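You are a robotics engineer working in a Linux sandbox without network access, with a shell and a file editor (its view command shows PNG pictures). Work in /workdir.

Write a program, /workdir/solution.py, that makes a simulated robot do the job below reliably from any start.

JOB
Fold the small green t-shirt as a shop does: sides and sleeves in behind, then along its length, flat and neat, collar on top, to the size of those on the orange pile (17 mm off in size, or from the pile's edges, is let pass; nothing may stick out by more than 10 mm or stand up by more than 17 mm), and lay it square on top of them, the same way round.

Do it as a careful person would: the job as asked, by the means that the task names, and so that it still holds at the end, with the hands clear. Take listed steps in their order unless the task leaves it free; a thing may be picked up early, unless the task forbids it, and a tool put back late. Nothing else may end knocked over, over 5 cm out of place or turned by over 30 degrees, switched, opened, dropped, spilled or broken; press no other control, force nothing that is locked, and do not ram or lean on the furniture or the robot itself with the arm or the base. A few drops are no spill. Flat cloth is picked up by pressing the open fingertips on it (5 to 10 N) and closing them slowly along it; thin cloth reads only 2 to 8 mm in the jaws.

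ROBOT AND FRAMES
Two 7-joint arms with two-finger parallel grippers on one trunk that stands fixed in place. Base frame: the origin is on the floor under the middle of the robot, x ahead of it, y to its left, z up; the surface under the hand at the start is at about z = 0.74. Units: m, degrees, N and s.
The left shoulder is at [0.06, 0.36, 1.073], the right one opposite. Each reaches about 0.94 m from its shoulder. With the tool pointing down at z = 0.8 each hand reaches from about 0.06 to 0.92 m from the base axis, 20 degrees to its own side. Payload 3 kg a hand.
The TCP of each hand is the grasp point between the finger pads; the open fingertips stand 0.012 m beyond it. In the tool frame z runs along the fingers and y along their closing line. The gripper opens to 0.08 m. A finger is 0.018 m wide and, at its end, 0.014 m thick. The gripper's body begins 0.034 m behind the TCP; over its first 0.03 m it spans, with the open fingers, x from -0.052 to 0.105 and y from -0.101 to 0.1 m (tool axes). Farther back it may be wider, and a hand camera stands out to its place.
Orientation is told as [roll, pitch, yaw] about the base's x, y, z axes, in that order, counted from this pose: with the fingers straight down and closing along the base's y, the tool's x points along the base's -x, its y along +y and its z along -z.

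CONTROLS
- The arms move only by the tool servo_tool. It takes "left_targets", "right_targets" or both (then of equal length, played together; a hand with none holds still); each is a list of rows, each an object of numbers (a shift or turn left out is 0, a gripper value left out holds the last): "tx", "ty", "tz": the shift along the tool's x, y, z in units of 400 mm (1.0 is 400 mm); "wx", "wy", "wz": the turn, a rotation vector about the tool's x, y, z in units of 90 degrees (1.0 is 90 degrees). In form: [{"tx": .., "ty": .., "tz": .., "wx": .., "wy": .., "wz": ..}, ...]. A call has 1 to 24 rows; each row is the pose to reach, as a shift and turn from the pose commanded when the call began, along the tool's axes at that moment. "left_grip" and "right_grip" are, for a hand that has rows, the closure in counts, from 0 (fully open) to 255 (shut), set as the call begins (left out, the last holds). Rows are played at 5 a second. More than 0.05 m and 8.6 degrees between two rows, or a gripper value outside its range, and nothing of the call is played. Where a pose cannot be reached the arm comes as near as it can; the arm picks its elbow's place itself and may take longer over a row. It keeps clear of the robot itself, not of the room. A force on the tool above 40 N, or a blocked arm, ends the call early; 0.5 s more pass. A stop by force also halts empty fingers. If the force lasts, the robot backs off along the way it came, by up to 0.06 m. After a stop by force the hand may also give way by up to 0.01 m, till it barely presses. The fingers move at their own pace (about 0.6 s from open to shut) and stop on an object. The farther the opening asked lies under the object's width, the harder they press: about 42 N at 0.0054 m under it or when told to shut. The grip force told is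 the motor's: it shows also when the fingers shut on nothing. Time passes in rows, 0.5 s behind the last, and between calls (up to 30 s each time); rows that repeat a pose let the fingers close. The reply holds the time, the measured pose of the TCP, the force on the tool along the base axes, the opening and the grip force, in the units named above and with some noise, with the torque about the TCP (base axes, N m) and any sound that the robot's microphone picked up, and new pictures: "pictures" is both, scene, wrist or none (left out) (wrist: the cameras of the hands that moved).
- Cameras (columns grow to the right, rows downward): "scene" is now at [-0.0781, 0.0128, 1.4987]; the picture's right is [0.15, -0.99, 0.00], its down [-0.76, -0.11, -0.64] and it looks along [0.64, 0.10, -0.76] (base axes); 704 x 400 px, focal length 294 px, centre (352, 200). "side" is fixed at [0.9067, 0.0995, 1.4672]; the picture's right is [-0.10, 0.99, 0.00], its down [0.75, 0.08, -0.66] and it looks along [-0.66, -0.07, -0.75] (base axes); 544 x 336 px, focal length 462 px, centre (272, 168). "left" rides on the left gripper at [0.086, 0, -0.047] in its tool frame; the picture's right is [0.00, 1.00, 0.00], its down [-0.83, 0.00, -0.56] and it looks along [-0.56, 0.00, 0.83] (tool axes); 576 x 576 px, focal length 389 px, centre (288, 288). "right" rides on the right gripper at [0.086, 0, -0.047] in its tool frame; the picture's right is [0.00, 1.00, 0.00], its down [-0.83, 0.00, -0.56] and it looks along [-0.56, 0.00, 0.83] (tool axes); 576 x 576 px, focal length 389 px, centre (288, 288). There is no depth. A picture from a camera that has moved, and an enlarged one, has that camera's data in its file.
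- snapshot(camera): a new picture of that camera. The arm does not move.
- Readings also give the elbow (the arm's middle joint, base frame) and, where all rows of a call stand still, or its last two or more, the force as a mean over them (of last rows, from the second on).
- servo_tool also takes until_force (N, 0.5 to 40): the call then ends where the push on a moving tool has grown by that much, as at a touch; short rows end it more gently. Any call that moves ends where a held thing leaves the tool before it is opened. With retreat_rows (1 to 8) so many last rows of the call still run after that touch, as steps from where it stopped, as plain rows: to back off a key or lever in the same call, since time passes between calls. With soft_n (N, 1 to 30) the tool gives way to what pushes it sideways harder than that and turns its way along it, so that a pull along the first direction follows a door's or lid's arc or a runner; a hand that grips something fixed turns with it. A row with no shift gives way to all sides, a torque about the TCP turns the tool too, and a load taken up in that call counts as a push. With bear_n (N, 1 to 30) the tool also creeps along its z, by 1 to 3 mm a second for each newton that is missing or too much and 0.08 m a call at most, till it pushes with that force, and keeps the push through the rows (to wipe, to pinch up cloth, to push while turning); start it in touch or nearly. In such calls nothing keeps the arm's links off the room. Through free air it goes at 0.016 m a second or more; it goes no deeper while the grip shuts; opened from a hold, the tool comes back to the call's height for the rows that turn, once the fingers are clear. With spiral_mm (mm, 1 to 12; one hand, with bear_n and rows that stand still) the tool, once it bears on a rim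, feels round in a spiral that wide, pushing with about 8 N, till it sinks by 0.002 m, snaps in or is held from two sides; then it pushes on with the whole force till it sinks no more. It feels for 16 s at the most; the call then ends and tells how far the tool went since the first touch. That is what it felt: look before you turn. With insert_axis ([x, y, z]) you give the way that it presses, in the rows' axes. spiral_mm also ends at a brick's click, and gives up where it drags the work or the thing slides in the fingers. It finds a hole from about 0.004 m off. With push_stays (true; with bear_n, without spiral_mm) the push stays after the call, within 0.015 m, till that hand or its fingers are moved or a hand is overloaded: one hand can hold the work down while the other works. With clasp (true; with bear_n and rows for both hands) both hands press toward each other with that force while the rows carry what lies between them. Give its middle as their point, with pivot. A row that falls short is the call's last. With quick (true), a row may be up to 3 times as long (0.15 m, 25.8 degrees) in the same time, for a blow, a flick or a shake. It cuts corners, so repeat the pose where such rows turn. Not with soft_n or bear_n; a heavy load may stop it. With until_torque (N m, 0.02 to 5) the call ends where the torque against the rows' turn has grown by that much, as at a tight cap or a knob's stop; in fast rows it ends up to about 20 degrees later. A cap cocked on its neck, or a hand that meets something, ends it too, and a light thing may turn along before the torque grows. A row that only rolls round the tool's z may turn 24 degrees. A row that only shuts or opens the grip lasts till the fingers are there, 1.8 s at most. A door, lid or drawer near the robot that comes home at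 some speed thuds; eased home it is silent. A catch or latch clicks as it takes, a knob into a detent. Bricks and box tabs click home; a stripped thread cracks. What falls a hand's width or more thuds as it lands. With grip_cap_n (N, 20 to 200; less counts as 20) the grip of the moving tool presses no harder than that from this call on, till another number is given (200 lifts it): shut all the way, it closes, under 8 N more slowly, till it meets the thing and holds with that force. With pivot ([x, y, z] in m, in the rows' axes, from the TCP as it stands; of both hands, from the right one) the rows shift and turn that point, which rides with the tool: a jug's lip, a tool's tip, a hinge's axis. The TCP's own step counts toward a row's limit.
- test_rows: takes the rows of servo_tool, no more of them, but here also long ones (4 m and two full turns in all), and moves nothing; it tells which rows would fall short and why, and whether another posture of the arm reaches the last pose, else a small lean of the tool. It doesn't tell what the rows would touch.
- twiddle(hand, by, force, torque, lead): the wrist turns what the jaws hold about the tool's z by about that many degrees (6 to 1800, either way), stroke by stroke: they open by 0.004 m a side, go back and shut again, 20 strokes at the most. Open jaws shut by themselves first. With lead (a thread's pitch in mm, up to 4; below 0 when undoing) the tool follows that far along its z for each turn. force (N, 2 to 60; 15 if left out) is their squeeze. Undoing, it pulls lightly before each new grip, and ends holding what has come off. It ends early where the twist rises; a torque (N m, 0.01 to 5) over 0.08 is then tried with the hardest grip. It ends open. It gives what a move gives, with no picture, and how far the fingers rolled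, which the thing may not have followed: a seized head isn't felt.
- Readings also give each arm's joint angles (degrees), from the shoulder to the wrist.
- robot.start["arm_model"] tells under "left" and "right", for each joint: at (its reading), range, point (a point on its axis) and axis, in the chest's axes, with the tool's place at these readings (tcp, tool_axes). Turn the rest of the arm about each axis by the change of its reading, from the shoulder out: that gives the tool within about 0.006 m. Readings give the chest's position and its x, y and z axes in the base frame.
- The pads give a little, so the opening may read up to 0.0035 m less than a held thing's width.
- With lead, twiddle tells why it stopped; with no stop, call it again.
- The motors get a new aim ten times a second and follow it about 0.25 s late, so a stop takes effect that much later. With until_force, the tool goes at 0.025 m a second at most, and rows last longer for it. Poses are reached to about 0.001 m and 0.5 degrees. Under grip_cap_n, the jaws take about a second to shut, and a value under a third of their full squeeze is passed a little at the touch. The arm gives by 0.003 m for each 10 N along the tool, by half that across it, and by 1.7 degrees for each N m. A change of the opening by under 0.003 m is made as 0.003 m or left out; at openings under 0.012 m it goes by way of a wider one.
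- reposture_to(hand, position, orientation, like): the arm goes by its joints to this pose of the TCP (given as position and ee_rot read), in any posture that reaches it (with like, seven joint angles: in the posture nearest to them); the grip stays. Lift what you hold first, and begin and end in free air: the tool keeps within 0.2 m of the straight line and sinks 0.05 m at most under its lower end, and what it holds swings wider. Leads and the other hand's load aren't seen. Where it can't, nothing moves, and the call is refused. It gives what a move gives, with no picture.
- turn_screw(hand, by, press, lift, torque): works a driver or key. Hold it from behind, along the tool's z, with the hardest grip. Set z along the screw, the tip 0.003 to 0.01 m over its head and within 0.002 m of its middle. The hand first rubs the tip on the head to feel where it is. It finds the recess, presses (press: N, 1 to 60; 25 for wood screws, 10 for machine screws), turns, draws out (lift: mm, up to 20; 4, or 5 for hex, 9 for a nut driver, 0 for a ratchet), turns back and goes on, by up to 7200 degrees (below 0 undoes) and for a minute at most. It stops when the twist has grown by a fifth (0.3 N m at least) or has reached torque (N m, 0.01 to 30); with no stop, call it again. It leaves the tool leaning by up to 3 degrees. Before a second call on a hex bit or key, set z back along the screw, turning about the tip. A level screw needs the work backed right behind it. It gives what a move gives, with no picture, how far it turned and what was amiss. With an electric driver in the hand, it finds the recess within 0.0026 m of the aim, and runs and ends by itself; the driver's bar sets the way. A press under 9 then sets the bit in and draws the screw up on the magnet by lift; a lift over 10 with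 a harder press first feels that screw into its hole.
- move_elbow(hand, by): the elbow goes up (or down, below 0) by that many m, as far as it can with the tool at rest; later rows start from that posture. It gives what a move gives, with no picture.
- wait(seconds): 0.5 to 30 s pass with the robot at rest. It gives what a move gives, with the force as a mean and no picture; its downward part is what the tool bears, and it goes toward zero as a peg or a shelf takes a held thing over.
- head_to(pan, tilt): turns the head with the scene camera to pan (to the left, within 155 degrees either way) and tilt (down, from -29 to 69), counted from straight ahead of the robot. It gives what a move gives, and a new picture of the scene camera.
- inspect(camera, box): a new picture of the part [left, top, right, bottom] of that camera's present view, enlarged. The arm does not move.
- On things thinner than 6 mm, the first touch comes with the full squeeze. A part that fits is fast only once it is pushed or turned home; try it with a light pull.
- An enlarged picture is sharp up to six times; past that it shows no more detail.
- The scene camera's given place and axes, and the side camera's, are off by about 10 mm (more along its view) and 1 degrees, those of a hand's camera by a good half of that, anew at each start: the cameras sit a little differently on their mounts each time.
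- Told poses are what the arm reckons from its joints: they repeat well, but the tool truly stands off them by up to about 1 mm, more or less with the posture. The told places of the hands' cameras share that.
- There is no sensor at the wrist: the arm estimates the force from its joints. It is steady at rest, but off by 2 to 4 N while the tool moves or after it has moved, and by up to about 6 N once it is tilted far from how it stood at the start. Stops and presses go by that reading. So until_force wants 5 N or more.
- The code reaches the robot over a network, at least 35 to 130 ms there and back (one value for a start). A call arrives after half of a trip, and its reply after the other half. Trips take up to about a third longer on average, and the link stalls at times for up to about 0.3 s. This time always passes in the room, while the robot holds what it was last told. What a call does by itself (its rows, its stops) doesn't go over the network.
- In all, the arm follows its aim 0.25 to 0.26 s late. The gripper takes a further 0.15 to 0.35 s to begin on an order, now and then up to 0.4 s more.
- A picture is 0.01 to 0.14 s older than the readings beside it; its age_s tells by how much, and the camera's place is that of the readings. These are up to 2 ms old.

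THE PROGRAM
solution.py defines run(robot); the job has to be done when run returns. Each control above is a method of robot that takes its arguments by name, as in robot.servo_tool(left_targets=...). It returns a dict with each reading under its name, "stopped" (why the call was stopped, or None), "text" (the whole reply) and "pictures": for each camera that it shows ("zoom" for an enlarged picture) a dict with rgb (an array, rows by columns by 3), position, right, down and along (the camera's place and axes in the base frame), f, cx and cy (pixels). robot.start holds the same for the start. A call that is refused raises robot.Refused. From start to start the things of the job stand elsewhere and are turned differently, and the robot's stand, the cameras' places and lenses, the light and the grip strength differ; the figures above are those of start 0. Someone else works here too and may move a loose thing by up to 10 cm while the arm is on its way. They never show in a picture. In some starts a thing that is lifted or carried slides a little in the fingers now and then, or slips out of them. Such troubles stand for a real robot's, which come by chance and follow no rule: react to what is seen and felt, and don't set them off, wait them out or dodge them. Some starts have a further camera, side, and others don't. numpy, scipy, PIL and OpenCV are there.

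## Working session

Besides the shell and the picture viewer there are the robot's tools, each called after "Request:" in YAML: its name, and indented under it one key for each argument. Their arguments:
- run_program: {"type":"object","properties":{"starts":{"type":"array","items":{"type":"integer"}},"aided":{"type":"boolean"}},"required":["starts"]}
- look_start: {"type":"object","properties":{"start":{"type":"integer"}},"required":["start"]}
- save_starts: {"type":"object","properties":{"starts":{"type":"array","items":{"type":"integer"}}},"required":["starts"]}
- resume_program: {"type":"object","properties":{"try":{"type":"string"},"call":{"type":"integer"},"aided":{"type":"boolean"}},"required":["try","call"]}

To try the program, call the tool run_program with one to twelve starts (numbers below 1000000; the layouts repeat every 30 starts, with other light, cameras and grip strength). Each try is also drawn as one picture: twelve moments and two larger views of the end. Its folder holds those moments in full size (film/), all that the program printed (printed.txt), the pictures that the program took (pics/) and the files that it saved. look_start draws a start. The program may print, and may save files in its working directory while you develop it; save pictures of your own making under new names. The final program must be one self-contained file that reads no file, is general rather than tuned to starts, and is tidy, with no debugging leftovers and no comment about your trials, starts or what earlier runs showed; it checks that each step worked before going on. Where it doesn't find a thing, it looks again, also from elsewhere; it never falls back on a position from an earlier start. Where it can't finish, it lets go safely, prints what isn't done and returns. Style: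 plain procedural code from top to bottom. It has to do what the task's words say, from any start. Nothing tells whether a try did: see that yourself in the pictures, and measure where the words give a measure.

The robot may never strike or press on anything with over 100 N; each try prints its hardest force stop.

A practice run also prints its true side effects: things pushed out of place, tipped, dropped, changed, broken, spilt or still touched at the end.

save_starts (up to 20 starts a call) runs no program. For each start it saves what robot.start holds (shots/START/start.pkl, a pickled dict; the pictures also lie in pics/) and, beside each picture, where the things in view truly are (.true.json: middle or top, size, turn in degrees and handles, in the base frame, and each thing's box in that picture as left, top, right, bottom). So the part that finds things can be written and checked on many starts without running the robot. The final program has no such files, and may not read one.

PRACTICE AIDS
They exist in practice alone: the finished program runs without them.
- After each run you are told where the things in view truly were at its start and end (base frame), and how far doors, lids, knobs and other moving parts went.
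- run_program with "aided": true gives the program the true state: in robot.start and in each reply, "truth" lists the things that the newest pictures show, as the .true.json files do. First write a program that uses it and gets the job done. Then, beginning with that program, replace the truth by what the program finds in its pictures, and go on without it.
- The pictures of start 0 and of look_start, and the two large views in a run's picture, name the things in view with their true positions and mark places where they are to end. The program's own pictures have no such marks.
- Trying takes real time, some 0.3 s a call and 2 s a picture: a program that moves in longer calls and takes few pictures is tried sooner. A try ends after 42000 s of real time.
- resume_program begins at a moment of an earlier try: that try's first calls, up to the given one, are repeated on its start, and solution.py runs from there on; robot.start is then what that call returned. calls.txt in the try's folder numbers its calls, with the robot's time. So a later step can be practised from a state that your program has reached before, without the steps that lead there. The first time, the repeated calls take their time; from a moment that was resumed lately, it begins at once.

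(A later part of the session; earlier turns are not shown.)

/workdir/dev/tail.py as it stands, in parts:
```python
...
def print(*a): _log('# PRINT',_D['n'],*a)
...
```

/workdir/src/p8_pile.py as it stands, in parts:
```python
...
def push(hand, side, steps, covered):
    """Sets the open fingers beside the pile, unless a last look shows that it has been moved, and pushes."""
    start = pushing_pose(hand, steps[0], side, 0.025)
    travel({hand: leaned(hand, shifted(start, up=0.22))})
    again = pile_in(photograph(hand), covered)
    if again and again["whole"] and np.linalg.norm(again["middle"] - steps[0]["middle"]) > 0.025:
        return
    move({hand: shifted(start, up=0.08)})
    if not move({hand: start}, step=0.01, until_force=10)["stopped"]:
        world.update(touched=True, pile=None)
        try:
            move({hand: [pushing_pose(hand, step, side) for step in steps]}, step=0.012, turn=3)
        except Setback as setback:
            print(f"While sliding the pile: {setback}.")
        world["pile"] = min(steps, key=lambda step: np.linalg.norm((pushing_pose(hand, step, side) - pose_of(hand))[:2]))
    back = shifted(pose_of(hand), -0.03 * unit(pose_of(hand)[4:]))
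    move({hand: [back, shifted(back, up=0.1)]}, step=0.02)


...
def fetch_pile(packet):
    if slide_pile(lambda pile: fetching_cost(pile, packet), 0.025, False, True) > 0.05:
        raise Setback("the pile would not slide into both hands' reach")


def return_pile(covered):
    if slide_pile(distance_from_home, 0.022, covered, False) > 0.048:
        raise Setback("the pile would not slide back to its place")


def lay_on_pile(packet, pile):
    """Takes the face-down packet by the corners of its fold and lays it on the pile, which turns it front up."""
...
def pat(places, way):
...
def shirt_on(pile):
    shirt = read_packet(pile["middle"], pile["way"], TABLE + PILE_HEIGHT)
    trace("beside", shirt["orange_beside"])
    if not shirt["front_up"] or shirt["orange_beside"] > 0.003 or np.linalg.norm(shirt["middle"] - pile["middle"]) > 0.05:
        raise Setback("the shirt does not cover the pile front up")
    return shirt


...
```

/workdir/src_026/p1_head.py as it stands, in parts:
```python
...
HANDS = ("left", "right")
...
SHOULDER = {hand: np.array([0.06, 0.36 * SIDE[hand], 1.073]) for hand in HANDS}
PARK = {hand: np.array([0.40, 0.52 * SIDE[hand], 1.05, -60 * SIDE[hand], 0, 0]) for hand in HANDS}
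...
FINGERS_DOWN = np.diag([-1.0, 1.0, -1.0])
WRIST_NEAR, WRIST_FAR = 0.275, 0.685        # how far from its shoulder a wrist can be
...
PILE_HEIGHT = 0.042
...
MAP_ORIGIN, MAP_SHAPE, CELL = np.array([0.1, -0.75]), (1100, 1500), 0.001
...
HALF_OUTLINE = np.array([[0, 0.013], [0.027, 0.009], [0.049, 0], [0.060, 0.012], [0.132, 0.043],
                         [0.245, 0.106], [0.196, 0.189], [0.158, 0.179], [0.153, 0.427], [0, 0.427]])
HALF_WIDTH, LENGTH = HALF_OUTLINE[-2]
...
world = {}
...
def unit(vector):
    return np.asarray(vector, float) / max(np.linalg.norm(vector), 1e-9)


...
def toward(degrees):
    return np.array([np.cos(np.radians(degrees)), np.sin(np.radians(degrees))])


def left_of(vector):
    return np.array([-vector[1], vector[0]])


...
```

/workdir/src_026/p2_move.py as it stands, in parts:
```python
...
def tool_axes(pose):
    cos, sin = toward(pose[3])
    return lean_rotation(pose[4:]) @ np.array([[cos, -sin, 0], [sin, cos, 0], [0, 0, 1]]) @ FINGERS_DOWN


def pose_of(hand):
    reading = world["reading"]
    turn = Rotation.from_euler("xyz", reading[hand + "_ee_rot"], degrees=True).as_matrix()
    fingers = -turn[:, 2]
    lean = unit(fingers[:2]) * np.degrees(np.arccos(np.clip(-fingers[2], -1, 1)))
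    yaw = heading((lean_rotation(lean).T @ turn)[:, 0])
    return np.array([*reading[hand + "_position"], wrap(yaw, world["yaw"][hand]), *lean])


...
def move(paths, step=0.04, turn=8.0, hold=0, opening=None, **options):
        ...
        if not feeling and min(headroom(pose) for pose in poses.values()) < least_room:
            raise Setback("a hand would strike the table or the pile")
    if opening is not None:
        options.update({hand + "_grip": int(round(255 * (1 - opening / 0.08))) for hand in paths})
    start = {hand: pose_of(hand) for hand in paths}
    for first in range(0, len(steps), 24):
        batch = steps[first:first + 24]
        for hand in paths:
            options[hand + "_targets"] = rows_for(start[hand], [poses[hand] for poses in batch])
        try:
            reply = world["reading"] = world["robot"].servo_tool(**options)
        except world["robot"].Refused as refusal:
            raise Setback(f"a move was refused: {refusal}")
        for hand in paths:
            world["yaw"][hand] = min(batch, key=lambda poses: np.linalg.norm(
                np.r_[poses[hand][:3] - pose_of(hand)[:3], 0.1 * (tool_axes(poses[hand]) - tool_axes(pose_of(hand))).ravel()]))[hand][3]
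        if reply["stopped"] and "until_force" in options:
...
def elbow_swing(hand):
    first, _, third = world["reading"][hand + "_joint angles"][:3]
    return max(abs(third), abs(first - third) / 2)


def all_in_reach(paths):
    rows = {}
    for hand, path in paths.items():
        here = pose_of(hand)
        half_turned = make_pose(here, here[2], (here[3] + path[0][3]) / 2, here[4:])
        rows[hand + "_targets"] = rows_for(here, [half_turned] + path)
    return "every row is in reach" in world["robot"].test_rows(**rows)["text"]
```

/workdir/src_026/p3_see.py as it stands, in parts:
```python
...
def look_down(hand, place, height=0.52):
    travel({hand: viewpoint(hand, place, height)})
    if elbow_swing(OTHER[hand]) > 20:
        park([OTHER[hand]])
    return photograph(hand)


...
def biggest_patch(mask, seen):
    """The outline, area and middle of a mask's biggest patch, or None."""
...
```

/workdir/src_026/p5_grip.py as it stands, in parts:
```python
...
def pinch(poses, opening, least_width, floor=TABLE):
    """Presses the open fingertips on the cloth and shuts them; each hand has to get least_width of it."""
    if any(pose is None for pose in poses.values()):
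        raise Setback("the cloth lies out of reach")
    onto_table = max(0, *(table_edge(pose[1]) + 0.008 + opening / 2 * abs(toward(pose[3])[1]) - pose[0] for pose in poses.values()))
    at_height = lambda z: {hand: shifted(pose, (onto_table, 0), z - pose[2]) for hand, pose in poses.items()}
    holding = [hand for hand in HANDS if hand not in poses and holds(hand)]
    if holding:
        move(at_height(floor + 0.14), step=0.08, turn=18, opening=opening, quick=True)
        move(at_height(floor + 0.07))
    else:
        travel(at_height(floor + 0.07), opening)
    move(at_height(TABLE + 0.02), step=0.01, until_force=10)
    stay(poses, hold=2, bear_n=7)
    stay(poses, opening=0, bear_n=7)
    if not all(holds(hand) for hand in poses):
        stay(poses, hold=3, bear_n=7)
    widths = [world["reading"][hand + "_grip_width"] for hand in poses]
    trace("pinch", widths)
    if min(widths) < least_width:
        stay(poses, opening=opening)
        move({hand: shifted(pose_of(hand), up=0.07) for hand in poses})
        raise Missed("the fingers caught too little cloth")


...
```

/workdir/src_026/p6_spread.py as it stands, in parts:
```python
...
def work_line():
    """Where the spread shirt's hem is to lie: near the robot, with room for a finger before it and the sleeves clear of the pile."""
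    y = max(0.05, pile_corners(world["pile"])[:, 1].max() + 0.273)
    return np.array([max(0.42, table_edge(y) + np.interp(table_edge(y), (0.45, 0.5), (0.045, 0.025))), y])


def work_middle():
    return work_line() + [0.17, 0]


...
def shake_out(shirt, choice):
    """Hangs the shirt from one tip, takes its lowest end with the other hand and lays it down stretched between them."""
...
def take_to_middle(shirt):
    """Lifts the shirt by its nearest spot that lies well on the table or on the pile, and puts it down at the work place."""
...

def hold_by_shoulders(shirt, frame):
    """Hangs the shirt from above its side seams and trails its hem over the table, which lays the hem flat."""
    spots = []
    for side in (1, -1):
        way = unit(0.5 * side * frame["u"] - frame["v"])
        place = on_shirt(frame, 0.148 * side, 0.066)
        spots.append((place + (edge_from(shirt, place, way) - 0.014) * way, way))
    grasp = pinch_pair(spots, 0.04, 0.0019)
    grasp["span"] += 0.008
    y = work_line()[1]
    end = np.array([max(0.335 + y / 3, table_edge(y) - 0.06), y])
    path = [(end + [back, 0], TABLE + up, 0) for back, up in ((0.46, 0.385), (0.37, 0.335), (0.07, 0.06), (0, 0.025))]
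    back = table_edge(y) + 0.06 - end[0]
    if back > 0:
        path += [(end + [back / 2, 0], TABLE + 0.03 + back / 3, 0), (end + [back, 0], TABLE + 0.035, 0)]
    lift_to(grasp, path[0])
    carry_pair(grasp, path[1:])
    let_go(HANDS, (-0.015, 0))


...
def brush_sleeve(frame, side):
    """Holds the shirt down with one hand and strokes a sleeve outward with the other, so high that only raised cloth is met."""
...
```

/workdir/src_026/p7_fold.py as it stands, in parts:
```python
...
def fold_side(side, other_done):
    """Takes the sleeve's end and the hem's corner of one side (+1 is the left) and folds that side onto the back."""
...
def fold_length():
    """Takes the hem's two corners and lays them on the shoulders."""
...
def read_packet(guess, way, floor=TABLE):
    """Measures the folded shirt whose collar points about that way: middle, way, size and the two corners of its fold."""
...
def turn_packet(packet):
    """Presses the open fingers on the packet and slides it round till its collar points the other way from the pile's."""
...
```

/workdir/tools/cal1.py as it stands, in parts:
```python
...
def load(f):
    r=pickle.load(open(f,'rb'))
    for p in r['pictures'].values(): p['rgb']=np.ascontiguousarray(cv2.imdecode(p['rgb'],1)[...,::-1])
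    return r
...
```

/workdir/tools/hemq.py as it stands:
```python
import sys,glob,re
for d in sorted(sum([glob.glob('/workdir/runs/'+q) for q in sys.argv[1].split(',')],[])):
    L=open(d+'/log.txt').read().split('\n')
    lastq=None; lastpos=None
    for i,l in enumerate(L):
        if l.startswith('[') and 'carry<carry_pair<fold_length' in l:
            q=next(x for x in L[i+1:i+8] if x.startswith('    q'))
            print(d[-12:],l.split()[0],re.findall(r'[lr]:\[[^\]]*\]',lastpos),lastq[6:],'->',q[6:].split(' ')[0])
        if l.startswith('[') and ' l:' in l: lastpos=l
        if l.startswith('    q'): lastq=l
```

```bash
cd /workdir && python tools/hemq.py '02[56]_*'; cat tools/off.py; cat tools/fetchsim.py; cat /tmp/v1.py
```

```text
025_start152 [123] ['l:[0.398,0.1444,0.7566]', 'r:[0.387,0.0301,0.7566]'] [165,-36,-130,153,53,-19,-124] [47,32,-1,141,-16,-12,-21] -> [152,-45,-115,127,130,-33,-209]
025_start152 [275] ['l:[0.3984,0.1171,0.7566]', 'r:[0.4007,0.0033,0.7573]'] [32,26,11,139,117,2,-167] [33,32,15,143,15,-12,-59] -> [20,52,-2,85,26,41,-95]
025_start152 [529] ['l:[0.4006,0.1338,0.7571]', 'r:[0.3853,0.0211,0.7568]'] [22,25,18,142,104,3,-167] [50,31,-5,142,-21,-12,-12] -> [21,55,-0.,79,22,45,-98]
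025_start155 [306] ['l:[0.4168,0.1336,0.7569]', 'r:[0.4079,0.0147,0.7584]'] [-11,35,47,150,54,-16,-124] [39,32,5,141,-10,-11,-31] -> [13,60,7,70,13,48,-90]
025_start158 [134] ['l:[0.427,0.106,0.7548]', 'r:[0.4401,-0.0042,0.7561]'] [51,28,-9,138,100,10,-147] [28,33,11,139,-10,-8,-42] -> [28,68,-19,57,41,57,-103]
025_start159 [273] ['l:[0.446,0.1155,0.7567]', 'r:[0.4462,0.0066,0.7574]'] [10,31,29,137,88,-5,-148] [29,34,10,137,-12,-7,-37] -> [18,64,-1,64,22,51,-93]
025_start160 [457] ['l:[0.4586,0.1175,0.7563]', 'r:[0.4484,0.0012,0.7564]'] [0.,32,34,144,45,-8,-115] [30,34,6,136,-24,-8,-24] -> [14,65,6,62,14,49,-90]
025_start161 [130] ['l:[0.4362,0.1886,0.7569]', 'r:[0.4405,0.0733,0.7563]'] [165,-30,-146,156,11,-13,-90] [36,37,8,128,-19,-2,-26] -> [155,-68,-131,82,-40,48,-69]
025_start161 [325] ['l:[0.4522,0.1883,0.7575]', 'r:[0.4545,0.0782,0.7567]'] [25,25,6,141,98,7,-157] [29,39,13,124,-33,0.,-20] -> [15,49,-4,91,30,41,-100]
025_start161 [557] ['l:[0.4248,0.2058,0.7564]', 'r:[0.4196,0.0912,0.7563]'] [-20,35,49,150,69,-19,-139] [42,37,8,129,-6,-3,-37] -> [2,48,10,94,15,37,-89]
025_start162 [127] ['l:[0.4017,0.1629,0.7558]', 'r:[0.3989,0.0481,0.7571]'] [7,26,26,157,32,-13,-99] [44,33,1,137,-20,-8,-17] -> [-2,59,24,79,-7,44,-87]
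025_start162 [349] ['l:[0.4018,0.1598,0.7558]', 'r:[0.3969,0.0253,0.7565]'] [12,25,21,157,25,-13,-88] [44,32,-1,138,-30,-5,-13] -> [-2,56,22,84,-8,41,-78]
025_start162 [562] ['l:[0.3911,0.1266,0.7566]', 'r:[0.3997,0.0085,0.7576]'] [35,25,7,140,126,3,-170] [30,32,19,142,20,-10,-70] -> [-23,37,60,122,144,-33,-209]
025_start164 [179] ['l:[0.5275,0.0946,0.7554]', 'r:[0.521,-0.0202,0.7562]'] [13,34,19,132,38,2,-103] [22,37,15,129,12,-2,-67] -> [14,64,6,65,15,45,-86]
025_start165 [105] ['l:[0.4217,0.1994,0.7572]', 'r:[0.4163,0.0848,0.7574]'] [56,25,-22,146,102,14,-155] [40,37,7,129,-22,-3,-22] -> [33,54,-27,86,51,50,-110]
025_start165 [384] ['l:[0.3798,0.1919,0.7544]', 'r:[0.3795,0.0775,0.755]'] [-5,23,24,151,-82,19,5] [47,34,3,135,-17,-7,-23] -> [-27,66,50,86,-42,46,-63]
025_start165 [578] ['l:[0.4214,0.2129,0.7558]', 'r:[0.411,0.0964,0.757]'] [-4,27,32,156,43,-13,-116] [41,37,5,126,-39,-1,-1] -> [-3,56,19,81,0.,44,-89]
025_start168 [111] ['l:[0.4082,0.17,0.7563]', 'r:[0.4082,0.0586,0.757]'] [22,26,15,140,116,-2,-171] [40,34,9,135,0.,-6,-44] -> [10,51,4,88,21,39,-93]
025_start170 [136] ['l:[0.4025,0.1283,0.7576]', 'r:[0.3912,0.0115,0.7574]'] [23,26,18,141,109,2,-167] [42,31,4,144,-8,-12,-30] -> [19,57,1,77,22,46,-94]
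025_start171 [143] ['l:[0.4055,0.1275,0.7571]', 'r:[0.3931,0.0098,0.7575]'] [22,26,18,140,110,1,-167] [40,31,6,144,-4,-12,-36] -> [18,57,1,76,21,46,-91]
025_start171 [606] ['l:[0.3893,0.105,0.7563]', 'r:[0.3906,-0.0223,0.757]'] [16,28,25,155,26,-16,-79] [36,29,5,147,-10,-9,-40] -> [1,55,22,85,-5,38,-72]
026_start188 [140] ['l:[0.4648,0.1246,0.7571]', 'r:[0.4642,0.0137,0.759]'] [1,32,33,143,50,-8,-114] [28,35,13,134,-2,-5,-49] -> [12,60,7,70,14,47,-88]
026_start193 [108] ['l:[0.4201,0.1153,0.7575]', 'r:[0.4217,0.0071,0.7574]'] [-11,40,50,145,65,-21,-129] [31,32,12,140,0.,-9,-48] -> [17,58,1,75,21,45,-91]
026_start197 [216] ['l:[0.427,0.1181,0.757]', 'r:[0.4164,-0.0014,0.758]'] [55,27,-13,140,102,13,-149] [31,32,12,142,-1,-10,-47] -> [31,64,-21,67,44,54,-95]
026_start202 [127] ['l:[0.4257,0.1273,0.7567]', 'r:[0.4219,0.0129,0.7568]'] [51,26,-11,141,101,13,-152] [35,33,7,139,-12,-9,-33] -> [30,64,-20,66,42,54,-102]
026_start203 [117] ['l:[0.4236,0.2402,0.7572]', 'r:[0.417,0.1277,0.7562]'] [57,25,-33,149,94,28,-172] [42,40,7,122,-29,1,-11] -> [35,55,-32,89,56,53,-132]
026_start204 [108] ['l:[0.4157,0.1591,0.7568]', 'r:[0.4231,0.0473,0.7571]'] [24,25,12,140,115,3,-170] [35,35,9,135,-10,-6,-39] -> [12,53,1,84,23,42,-96]
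026_start205 [269] ['l:[0.4761,0.1165,0.7566]', 'r:[0.4764,-0.0045,0.756]'] [4,32,30,141,49,-7,-113] [24,35,14,134,-6,-5,-48] -> [13,62,5,67,15,48,-88]
026_start207 [146] ['l:[0.4308,0.1443,0.7567]', 'r:[0.4389,0.0318,0.7562]'] [14,28,23,138,108,-1,-167] [33,35,10,135,-7,-7,-40] -> [15,56,0.,78,22,45,-98]
026_start208 [121] ['l:[0.4183,0.135,0.7564]', 'r:[0.4123,0.0258,0.7575]'] [16,28,22,139,106,-0.,-168] [41,33,4,139,-12,-10,-28] -> [18,62,-0.,67,21,50,-96]
026_start209 [124] ['l:[0.4709,0.1727,0.7564]', 'r:[0.4665,0.0572,0.757]'] [20,27,10,139,86,7,-151] [34,38,8,128,-15,-2,-30] -> [19,58,-7,74,29,49,-101]
# offline access to the program's functions with a logged world
import sys,glob,pickle,re; sys.path.insert(0,'/workdir/tools')
from sheet import load,ortho,mont
exec(''.join(open(f).read() for f in sorted(glob.glob('/workdir/src/p[1-9]_*.py'))))
def trace(*a): print(*[np.round(x,3) if isinstance(x,(float,np.ndarray)) else x for x in a])
def at(run,n):
    r=load('/workdir/runs/%s/r%03d.pkl'%(run,n)); world.update(r['world']); h,p=list(r['pictures'].items())[0]
    return dict(p,mount=world['mount'].get(h,np.zeros(6)))
import sys,json,time; sys.path.insert(0,'/workdir/tools')
exec(open('/workdir/tools/off.py').read())
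edges={}
for d in glob.glob('/workdir/runs/0[12]*_start*'):
    try: m=re.findall(r'survey \w+ \d+ (\[\S*\])',open(d+'/log.txt').read())
    except: continue
    if m: edges[int(d.split('start')[1])%30]=eval(m[-1])[6]
rng=np.random.default_rng(int(sys.argv[1]) if len(sys.argv)>1 else 0); J=float(sys.argv[2]) if len(sys.argv)>2 else 0
for k in range(30):
    t=[t for t in json.load(open('/workdir/shots/%d/pics/000_scene.true.json'%k))['things'] if 'orange' in t['name']]; t=max(t,key=lambda t:t['centre'][2])
    world['edge']=(edges.get(k,t['centre'][0]-0.25),0)
    pile=dict(middle=np.array(t['centre'][:2])+J*toward(rng.uniform(0,360)),way=toward(t['yaw']+90),size=np.array([0.2255,0.187])); world['pile']=world['home']=pile
    y = max(work_line()[1], np.clip(world["pile"]["middle"][0] - 0.64, 0.11, 0.15))
    packet={'points':np.array([[0.5,y-0.095]])}
    o='%2d e%.2f (%.2f,%.2f,%3.0f) wl%s y%.2f c%.3f'%(k,world['edge'][0],*pile['middle'],heading(pile['way']),work_line().round(2),y,fetching_cost(pile,packet))
    t0=time.time()
    for cost,und in((lambda p:fetching_cost(p,packet),True),(distance_from_home,False)):
        for i in range(6):
            plan=cost(pile)>0.025 and plan_push(pile,cost,und)
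            if not plan: break
            pile=plan[2][-1]; pile=dict(pile,middle=pile['middle']+rng.normal(0,0.005,2),way=toward(heading(pile['way'])+np.sign(plan[1])*2+rng.normal(0,1.5)))
            o+=' %s%d>(%.2f,%.2f,%.0f)'%(plan[0][0],plan[1],*pile['middle'],heading(pile['way']))
        o+=' c%.3f |'%cost(pile)
    print(o,'%.1fs'%(time.time()-t0))
import sys,pickle,cv2,numpy as np
def get(run,n):
    r=pickle.load(open('/workdir/runs/%s/r%03d.pkl'%(run,n),'rb'))
    p=list(r['pictures'].values())[0]
    return cv2.imdecode(p['rgb'],1)
out=sys.argv[1]; ims=[]
for a in sys.argv[3:]:
    run,ns=a.split(':')
    for n in ns.split(','):
        im=get(run,int(n))[60:500,70:510].copy()
        im=cv2.convertScaleAbs(im,alpha=1.5,beta=-20)
        cv2.putText(im,run[-3:]+'@'+n,(5,20),0,0.7,(0,0,255),2); ims.append(im)
c=int(sys.argv[2])
while len(ims)%c: ims.append(np.zeros_like(ims[0]))
cv2.imwrite(out,np.vstack([np.hstack(ims[i:i+c]) for i in range(0,len(ims),c)]))
```

```bash
cd /workdir && python - <<'E'
import pickle,json
for run,n in (('026_start188',196),('026_start208',176)):
    r=pickle.load(open('runs/%s/r%03d.pkl'%(run,n),'rb'))
    for t in r['truth']: print(json.dumps(t))
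E
ls runs/026_start208 | head -40; cat runs/026_start208/printed.txt | tail; cat tools/res.py | head -30
```

```text
{"name": "small green t-shirt", "centre": [0.698, -0.216, 0.794], "corners": [[0.576, -0.174, 0.798], [0.643, -0.33, 0.795], [0.838, -0.261, 0.781], [0.758, -0.086, 0.788]], "top_z": 0.813, "own_corners": [[0.746, -0.165, 0.784], [0.778, -0.227, 0.788], [0.742, -0.15, 0.791], [0.744, -0.238, 0.8]], "lies_open": 0.3, "neck": [0.814, -0.17, 0.784]}
{"name": "folded orange t-shirt", "centre": [0.703, -0.209, 0.771], "size": [0.189, 0.229, 0.021], "yaw": -66.0, "tilt": 0, "foot_top_z": [0.761, 0.782]}
{"name": "folded orange t-shirt", "centre": [0.711, -0.202, 0.75], "size": [0.189, 0.229, 0.021], "yaw": -68.0, "tilt": 0, "foot_top_z": [0.738, 0.762]}
{"name": "small green t-shirt", "centre": [0.624, -0.259, 0.794], "corners": [[0.513, -0.198, 0.8], [0.543, -0.361, 0.797], [0.75, -0.33, 0.79], [0.716, -0.153, 0.784]], "top_z": 0.812, "own_corners": [[0.708, -0.22, 0.786], [0.711, -0.285, 0.785], [0.654, -0.206, 0.796], [0.664, -0.299, 0.797]], "lies_open": 0.28, "neck": [0.741, -0.241, 0.783]}
{"name": "folded orange t-shirt", "centre": [0.634, -0.259, 0.771], "size": [0.189, 0.229, 0.021], "yaw": -78.0, "tilt": 0, "foot_top_z": [0.761, 0.782]}
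{"name": "folded orange t-shirt", "centre": [0.645, -0.247, 0.75], "size": [0.189, 0.229, 0.021], "yaw": -80.0, "tilt": 0, "foot_top_z": [0.738, 0.762]}
calls.txt
film
film.png
log.txt
pics
printed.txt
r002.pkl
r004.pkl
r006.pkl
r008.pkl
r010.pkl
r012.pkl
r014.pkl
r016.pkl
r018.pkl
r020.pkl
r022.pkl
r024.pkl
r026.pkl
r028.pkl
r030.pkl
r032.pkl
r034.pkl
r042.pkl
r057.pkl
r059.pkl
r069.pkl
r071.pkl
r083.pkl
r090.pkl
r092.pkl
r102.pkl
r112.pkl
r127.pkl
r135.pkl
r139.pkl
r141.pkl
r147.pkl
r149.pkl
r160.pkl
# res.py pat: true rectangles of the packet (face down, laid, end) against the pile
import sys,glob,re,numpy as np
def rect(l):
    c=np.array(eval(l.split('corners ')[1])); neck=np.array(eval(l.split('neck ')[1].split(' top')[0]))[:2]
    e=[c[k]-c[k-1] for k in range(4)]; m=c.mean(0); i=int(np.argmax([x@(neck-m)/np.linalg.norm(x) for x in e]))
    return c,(np.linalg.norm(e[i])+np.linalg.norm(e[i-2]))/2,(np.linalg.norm(e[i-1])+np.linalg.norm(e[i-3]))/2,float(l.split('top ')[1].split()[0])
for d in sorted(sum([glob.glob('/workdir/runs/'+q) for q in sys.argv[1].split(',')],[]),key=lambda s:int(re.findall(r'start(\d+)',s)[0])):
    g=o=None;out=[];L=open(d+'/log.txt').read().split('\n')
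    for i,l in enumerate(L):
        if 'T green' in l: g=l
        if 'T orange' in l and 'T orange' not in L[i-1]: o=l
        m=re.match(r'# (\d+) (packet|laid|mark) ?(\w*)',l)
        if m and g:
            c,a,b,z=rect(g)
            if m.group(2)=='packet':
                if 'laid' not in L[i+1]: out.append('%s:%dx%d z%d'%(m.group(1),a*1000,b*1000,z*1000-740))
            elif o:
                p=np.array(eval(o.split()[2]))[:2]; y=np.radians(float(o.split()[3])); q=(c-p)@np.array([[np.cos(y),np.sin(y)],[-np.sin(y),np.cos(y)]]).T
                q=q[np.argsort(np.arctan2(q[:,1],q[:,0]))]
                out.append('%s %s:%dx%d z%d %s'%(m.group(2).upper()+m.group(3),m.group(1),a*1000,b*1000,z*1000-782,(q*1000).round().astype(int).tolist()))
    print(d.split('start')[1]+')',' | '.join(out))
```

```bash
cd /workdir && cat > tools/dry.py <<'E'
# dry.py [dx dy]: runs every step on a kinematic stand-in for all 30 layouts and lists poses out of reach and setbacks
import sys,json,time,io,contextlib; sys.path.insert(0,'/workdir/tools')
exec(open('/workdir/tools/off.py').read())
def trace(*a): pass
edges={}
for d in glob.glob('/workdir/runs/0[12]*_start*'):
    try: m=re.findall(r'survey \w+ \d+ (\[\S*\])',open(d+'/log.txt').read())
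    except: continue
    if m: edges[int(d.split('start')[1])%30]=eval(m[-1])[6]
S={}
class Fake:
    class Refused(Exception): pass
    def __init__(s):
        s.p={h:PARK[h][:3].copy() for h in HANDS}; s.R={h:tool_axes(PARK[h]) for h in HANDS}; s.w={h:0.08 for h in HANDS}; s.start=s.rd()
    def rd(s,stopped=None):
        r={'stopped':stopped,'text':'every row is in reach','time':0,'pictures':{h:{} for h in HANDS}}
        for h in HANDS:
            r[h+'_position']=s.p[h]; r[h+'_ee_rot']=Rotation.from_matrix(s.R[h]@FINGERS_DOWN).as_euler('xyz',degrees=True); r[h+'_grip_width']=s.w[h]; r[h+'_joint angles']=[0]*7
        return r
    def servo_tool(s,**k):
        for h in HANDS:
            if h+'_targets' not in k: continue
            if h+'_grip' in k: s.w[h]=max(0.005,0.08*(1-k[h+'_grip']/255))
            p0,R0=s.p[h],s.R[h]; rows=k[h+'_targets']
            if k.get('until_force')==5: rows=rows[:max(1,int(len(rows)*0.8))]
            for r in rows:
                p=p0+R0@np.array([r['tx'],r['ty'],r['tz']])*0.4; R=R0@Rotation.from_rotvec(np.array([r['wx'],r['wy'],r['wz']])*90,degrees=True).as_matrix()
                f=R[:,2]; fl=p-0.207*f; ho=SHOULDER[h]-fl; d=np.linalg.norm(fl+0.088*unit(ho-(ho@f)*f)-SHOULDER[h])
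                lean=np.degrees(np.arccos(-f[2].clip(-1,1)))
                if d>S['far'][0]: S['far']=(d,h,p.round(2))
                if s.w[h]<0.01: S['lean']=max(S['lean'],lean)
            s.p[h],s.R[h]=p,R
        return s.rd()
    def reposture_to(s,hand,**k): s.p[hand]=PARK[hand][:3].copy(); s.R[hand]=tool_axes(PARK[hand]); return s.rd()
    def test_rows(s,**k): return s.rd()
    def snapshot(s,**k): return s.rd()
def patch(poly):
    m=np.zeros(MAP_SHAPE,np.uint8); cv2.fillPoly(m,[np.round((poly-MAP_ORIGIN)/CELL)[:,::-1].astype(np.int32)],1)
    return dict(biggest_patch(m,np.ones(MAP_SHAPE,bool)),front_up=False)
def flat(collar,v,lim=(1,1),length=1):
    u=left_of(v)*np.sign(left_of(v)[1]); o=np.vstack([HALF_OUTLINE,HALF_OUTLINE[-2:0:-1]*[-1,1]]); o[:,0]=o[:,0].clip(-lim[0],lim[1]); o[:,1]=o[:,1].clip(0,length)
    if lim[0]<1 and length==1: o[o[:,1]>0.4,0]*=0.84
    return patch(collar+o@np.array([u,v])),{'collar':collar,'u':u,'v':v}
def find_shirt(guess,z=0,height=0.52):
    look_down('left' if guess[1]>0 else 'right',guess,height); return S['shirt']
def shirt_in(p,z):
    r=pose_of('right')[:2]; return patch(r+np.array([[-.05,.1],[.05,.1],[.05,.33],[0,.38],[-.05,.33]]))
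def find_pile(covered=False):
    look_down('right',world['pile']['middle'],0.5); return world['pile']
def pile_in(*a): return None
def read_face_down(f=0): return find_shirt(work_line()+[0.21,0]),S['frame']
def step(name,fn):
    S.update(far=(0,),lean=0); msg=''; r=None
    try: r=fn()
    except Setback as e:
        msg=str(e); world['robot'].__init__(); world['reading']=world['robot'].start; world['yaw']={h:PARK[h][3] for h in HANDS}
    if S['far'][0]>WRIST_FAR+0.021 or msg or S['lean']>60: S['o']+=' | %s: %s %s lean%d'%(name,msg,'%.3f %s %s'%S['far'] if S['far'][0]>WRIST_FAR+0.021 else '',S['lean'])
    return r
D=np.array([float(a) for a in sys.argv[1:3]]) if len(sys.argv)>2 else np.zeros(2)
E=np.array([float(a) for a in sys.argv[3:5]]) if len(sys.argv)>4 else np.zeros(2)
def one(k):
    t=[t for t in json.load(open('/workdir/shots/%d/pics/000_scene.true.json'%k))['things'] if 'orange' in t['name']]; t=max(t,key=lambda t:t['centre'][2])
    rb=Fake(); world.update(robot=rb,reading=rb.start,touched=False,yaw={h:PARK[h][3] for h in HANDS},mount={h:0 for h in HANDS})
    world['edge']=(edges.get(k,t['centre'][0]-0.25),0)
    world['pile']=world['home']=dict(middle=np.array(t['centre'][:2])+D,way=toward(t['yaw']+90),size=np.array([0.2255,0.187]))
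    wl=work_line()+E; S['o']='%2d e%.2f wl%s'%(k,world['edge'][0],wl.round(2)); X=np.array([1.0,0])
    def go(name,shirt,fn):
        S['shirt'],S['frame']=shirt
        return step(name,lambda:(find_shirt(work_middle()+[0.04,0]),fn(*shirt))[1])
    home=flat(wl+[LENGTH,0],-X)
    go('ends',home,lambda s,f:shake_out(s,0))
    go('shoulders',flat(wl+[0.0,0],X),hold_by_shoulders)
    go('hemfar',flat(np.array([max(0.335+wl[1]/3,world['edge'][0]-0.06)+0.345-LENGTH,wl[1]]),X),hold_by_hem)
    go('hemnear',home,hold_by_hem)
    go('turn',home,turn_over)
    for side in (1,-1): go('brush%d'%side,home,lambda s,f:brush_sleeve(f,side))
    go('foldL',home,lambda s,f:fold_side(1,False))
    go('foldR',flat(wl+[LENGTH,0],-X,(1,0.087)),lambda s,f:fold_side(-1,True))
    r=go('length',flat(wl+[LENGTH,0],-X,(0.087,0.087)),lambda s,f:fold_length())
    if r:
        S['shirt']=flat(r[0]+0.11*r[1],-X,(0.089,0.089),0.215)[0]; pk=read_packet(*r)
        rp=globals()['read_packet']
        def after(g,w): S['shirt']=flat(g+0.107*w,-w,(0.089,0.089),0.215)[0]; return rp(g,w)
        globals()['read_packet']=after; pk=step('turnpacket',lambda:turn_packet(pk)) or pk; globals()['read_packet']=rp
        step('fetch',lambda:fetch_pile(pk)); step('lay',lambda:lay_on_pile(read_packet(pk['middle'],pk['way']),world['pile'])); p=world['pile']
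        step('pat',lambda:(pat([p["middle"]+0.045*(p["way"]+s*left_of(p["way"])) for s in(-1,0,1)],p['way']),[look_down("right",p["middle"]+[0,a],PILE_HEIGHT+0.32) for a in(0.05,-0.05)]))
        S['shirt']=flat(p['middle']+0.115*p['way'],-p['way'],(0.093,0.093),0.23)[0]
        step('takeoff',lambda:take_to_middle(S['shirt'])); step('return',lambda:return_pile(True))
    return S['o']
from multiprocessing import Pool
for o in Pool(4).map(one,range(30)):
    if '|' in o: print(o)
E
nproc; time python tools/dry.py
```

```text
2multiprocessing.pool.RemoteTraceback: 
"""
Traceback (most recent call last):
  File "/workdir/tools/dry.py", line 79, in one
    r=go('length',flat(wl+[LENGTH,0],-X,(0.087,0.087)),lambda s,f:fold_length())
  File "/workdir/tools/dry.py", line 69, in go
    return step(name,lambda:(find_shirt(work_middle()+[0.04,0]),fn(*shirt))[1])
  File "/workdir/tools/dry.py", line 54, in step
    try: r=fn()
           ~~^^
  File "/workdir/tools/dry.py", line 69, in <lambda>
    return step(name,lambda:(find_shirt(work_middle()+[0.04,0]),fn(*shirt))[1])
                                                                ~~^^^^^^^^
  File "/workdir/tools/dry.py", line 79, in <lambda>
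    r=go('length',flat(wl+[LENGTH,0],-X,(0.087,0.087)),lambda s,f:fold_length())
                                                                  ~~~~~~~~~~~^^
  File "<string>", line 966, in fold_length
  File "<string>", line 960, in read_strip
  File "<string>", line 896, in insist
KeyError: 'allowed'
"""

The above exception was the direct cause of the following exception:

Traceback (most recent call last):
  File "/workdir/tools/dry.py", line 91, in <module>
    for o in Pool(4).map(one,range(30)):
             ~~~~~~~~~~~^^^^^^^^^^^^^^^
KeyError: 'allowed'

real	0m5.346s
user	0m10.098s
sys	0m0.189s
```

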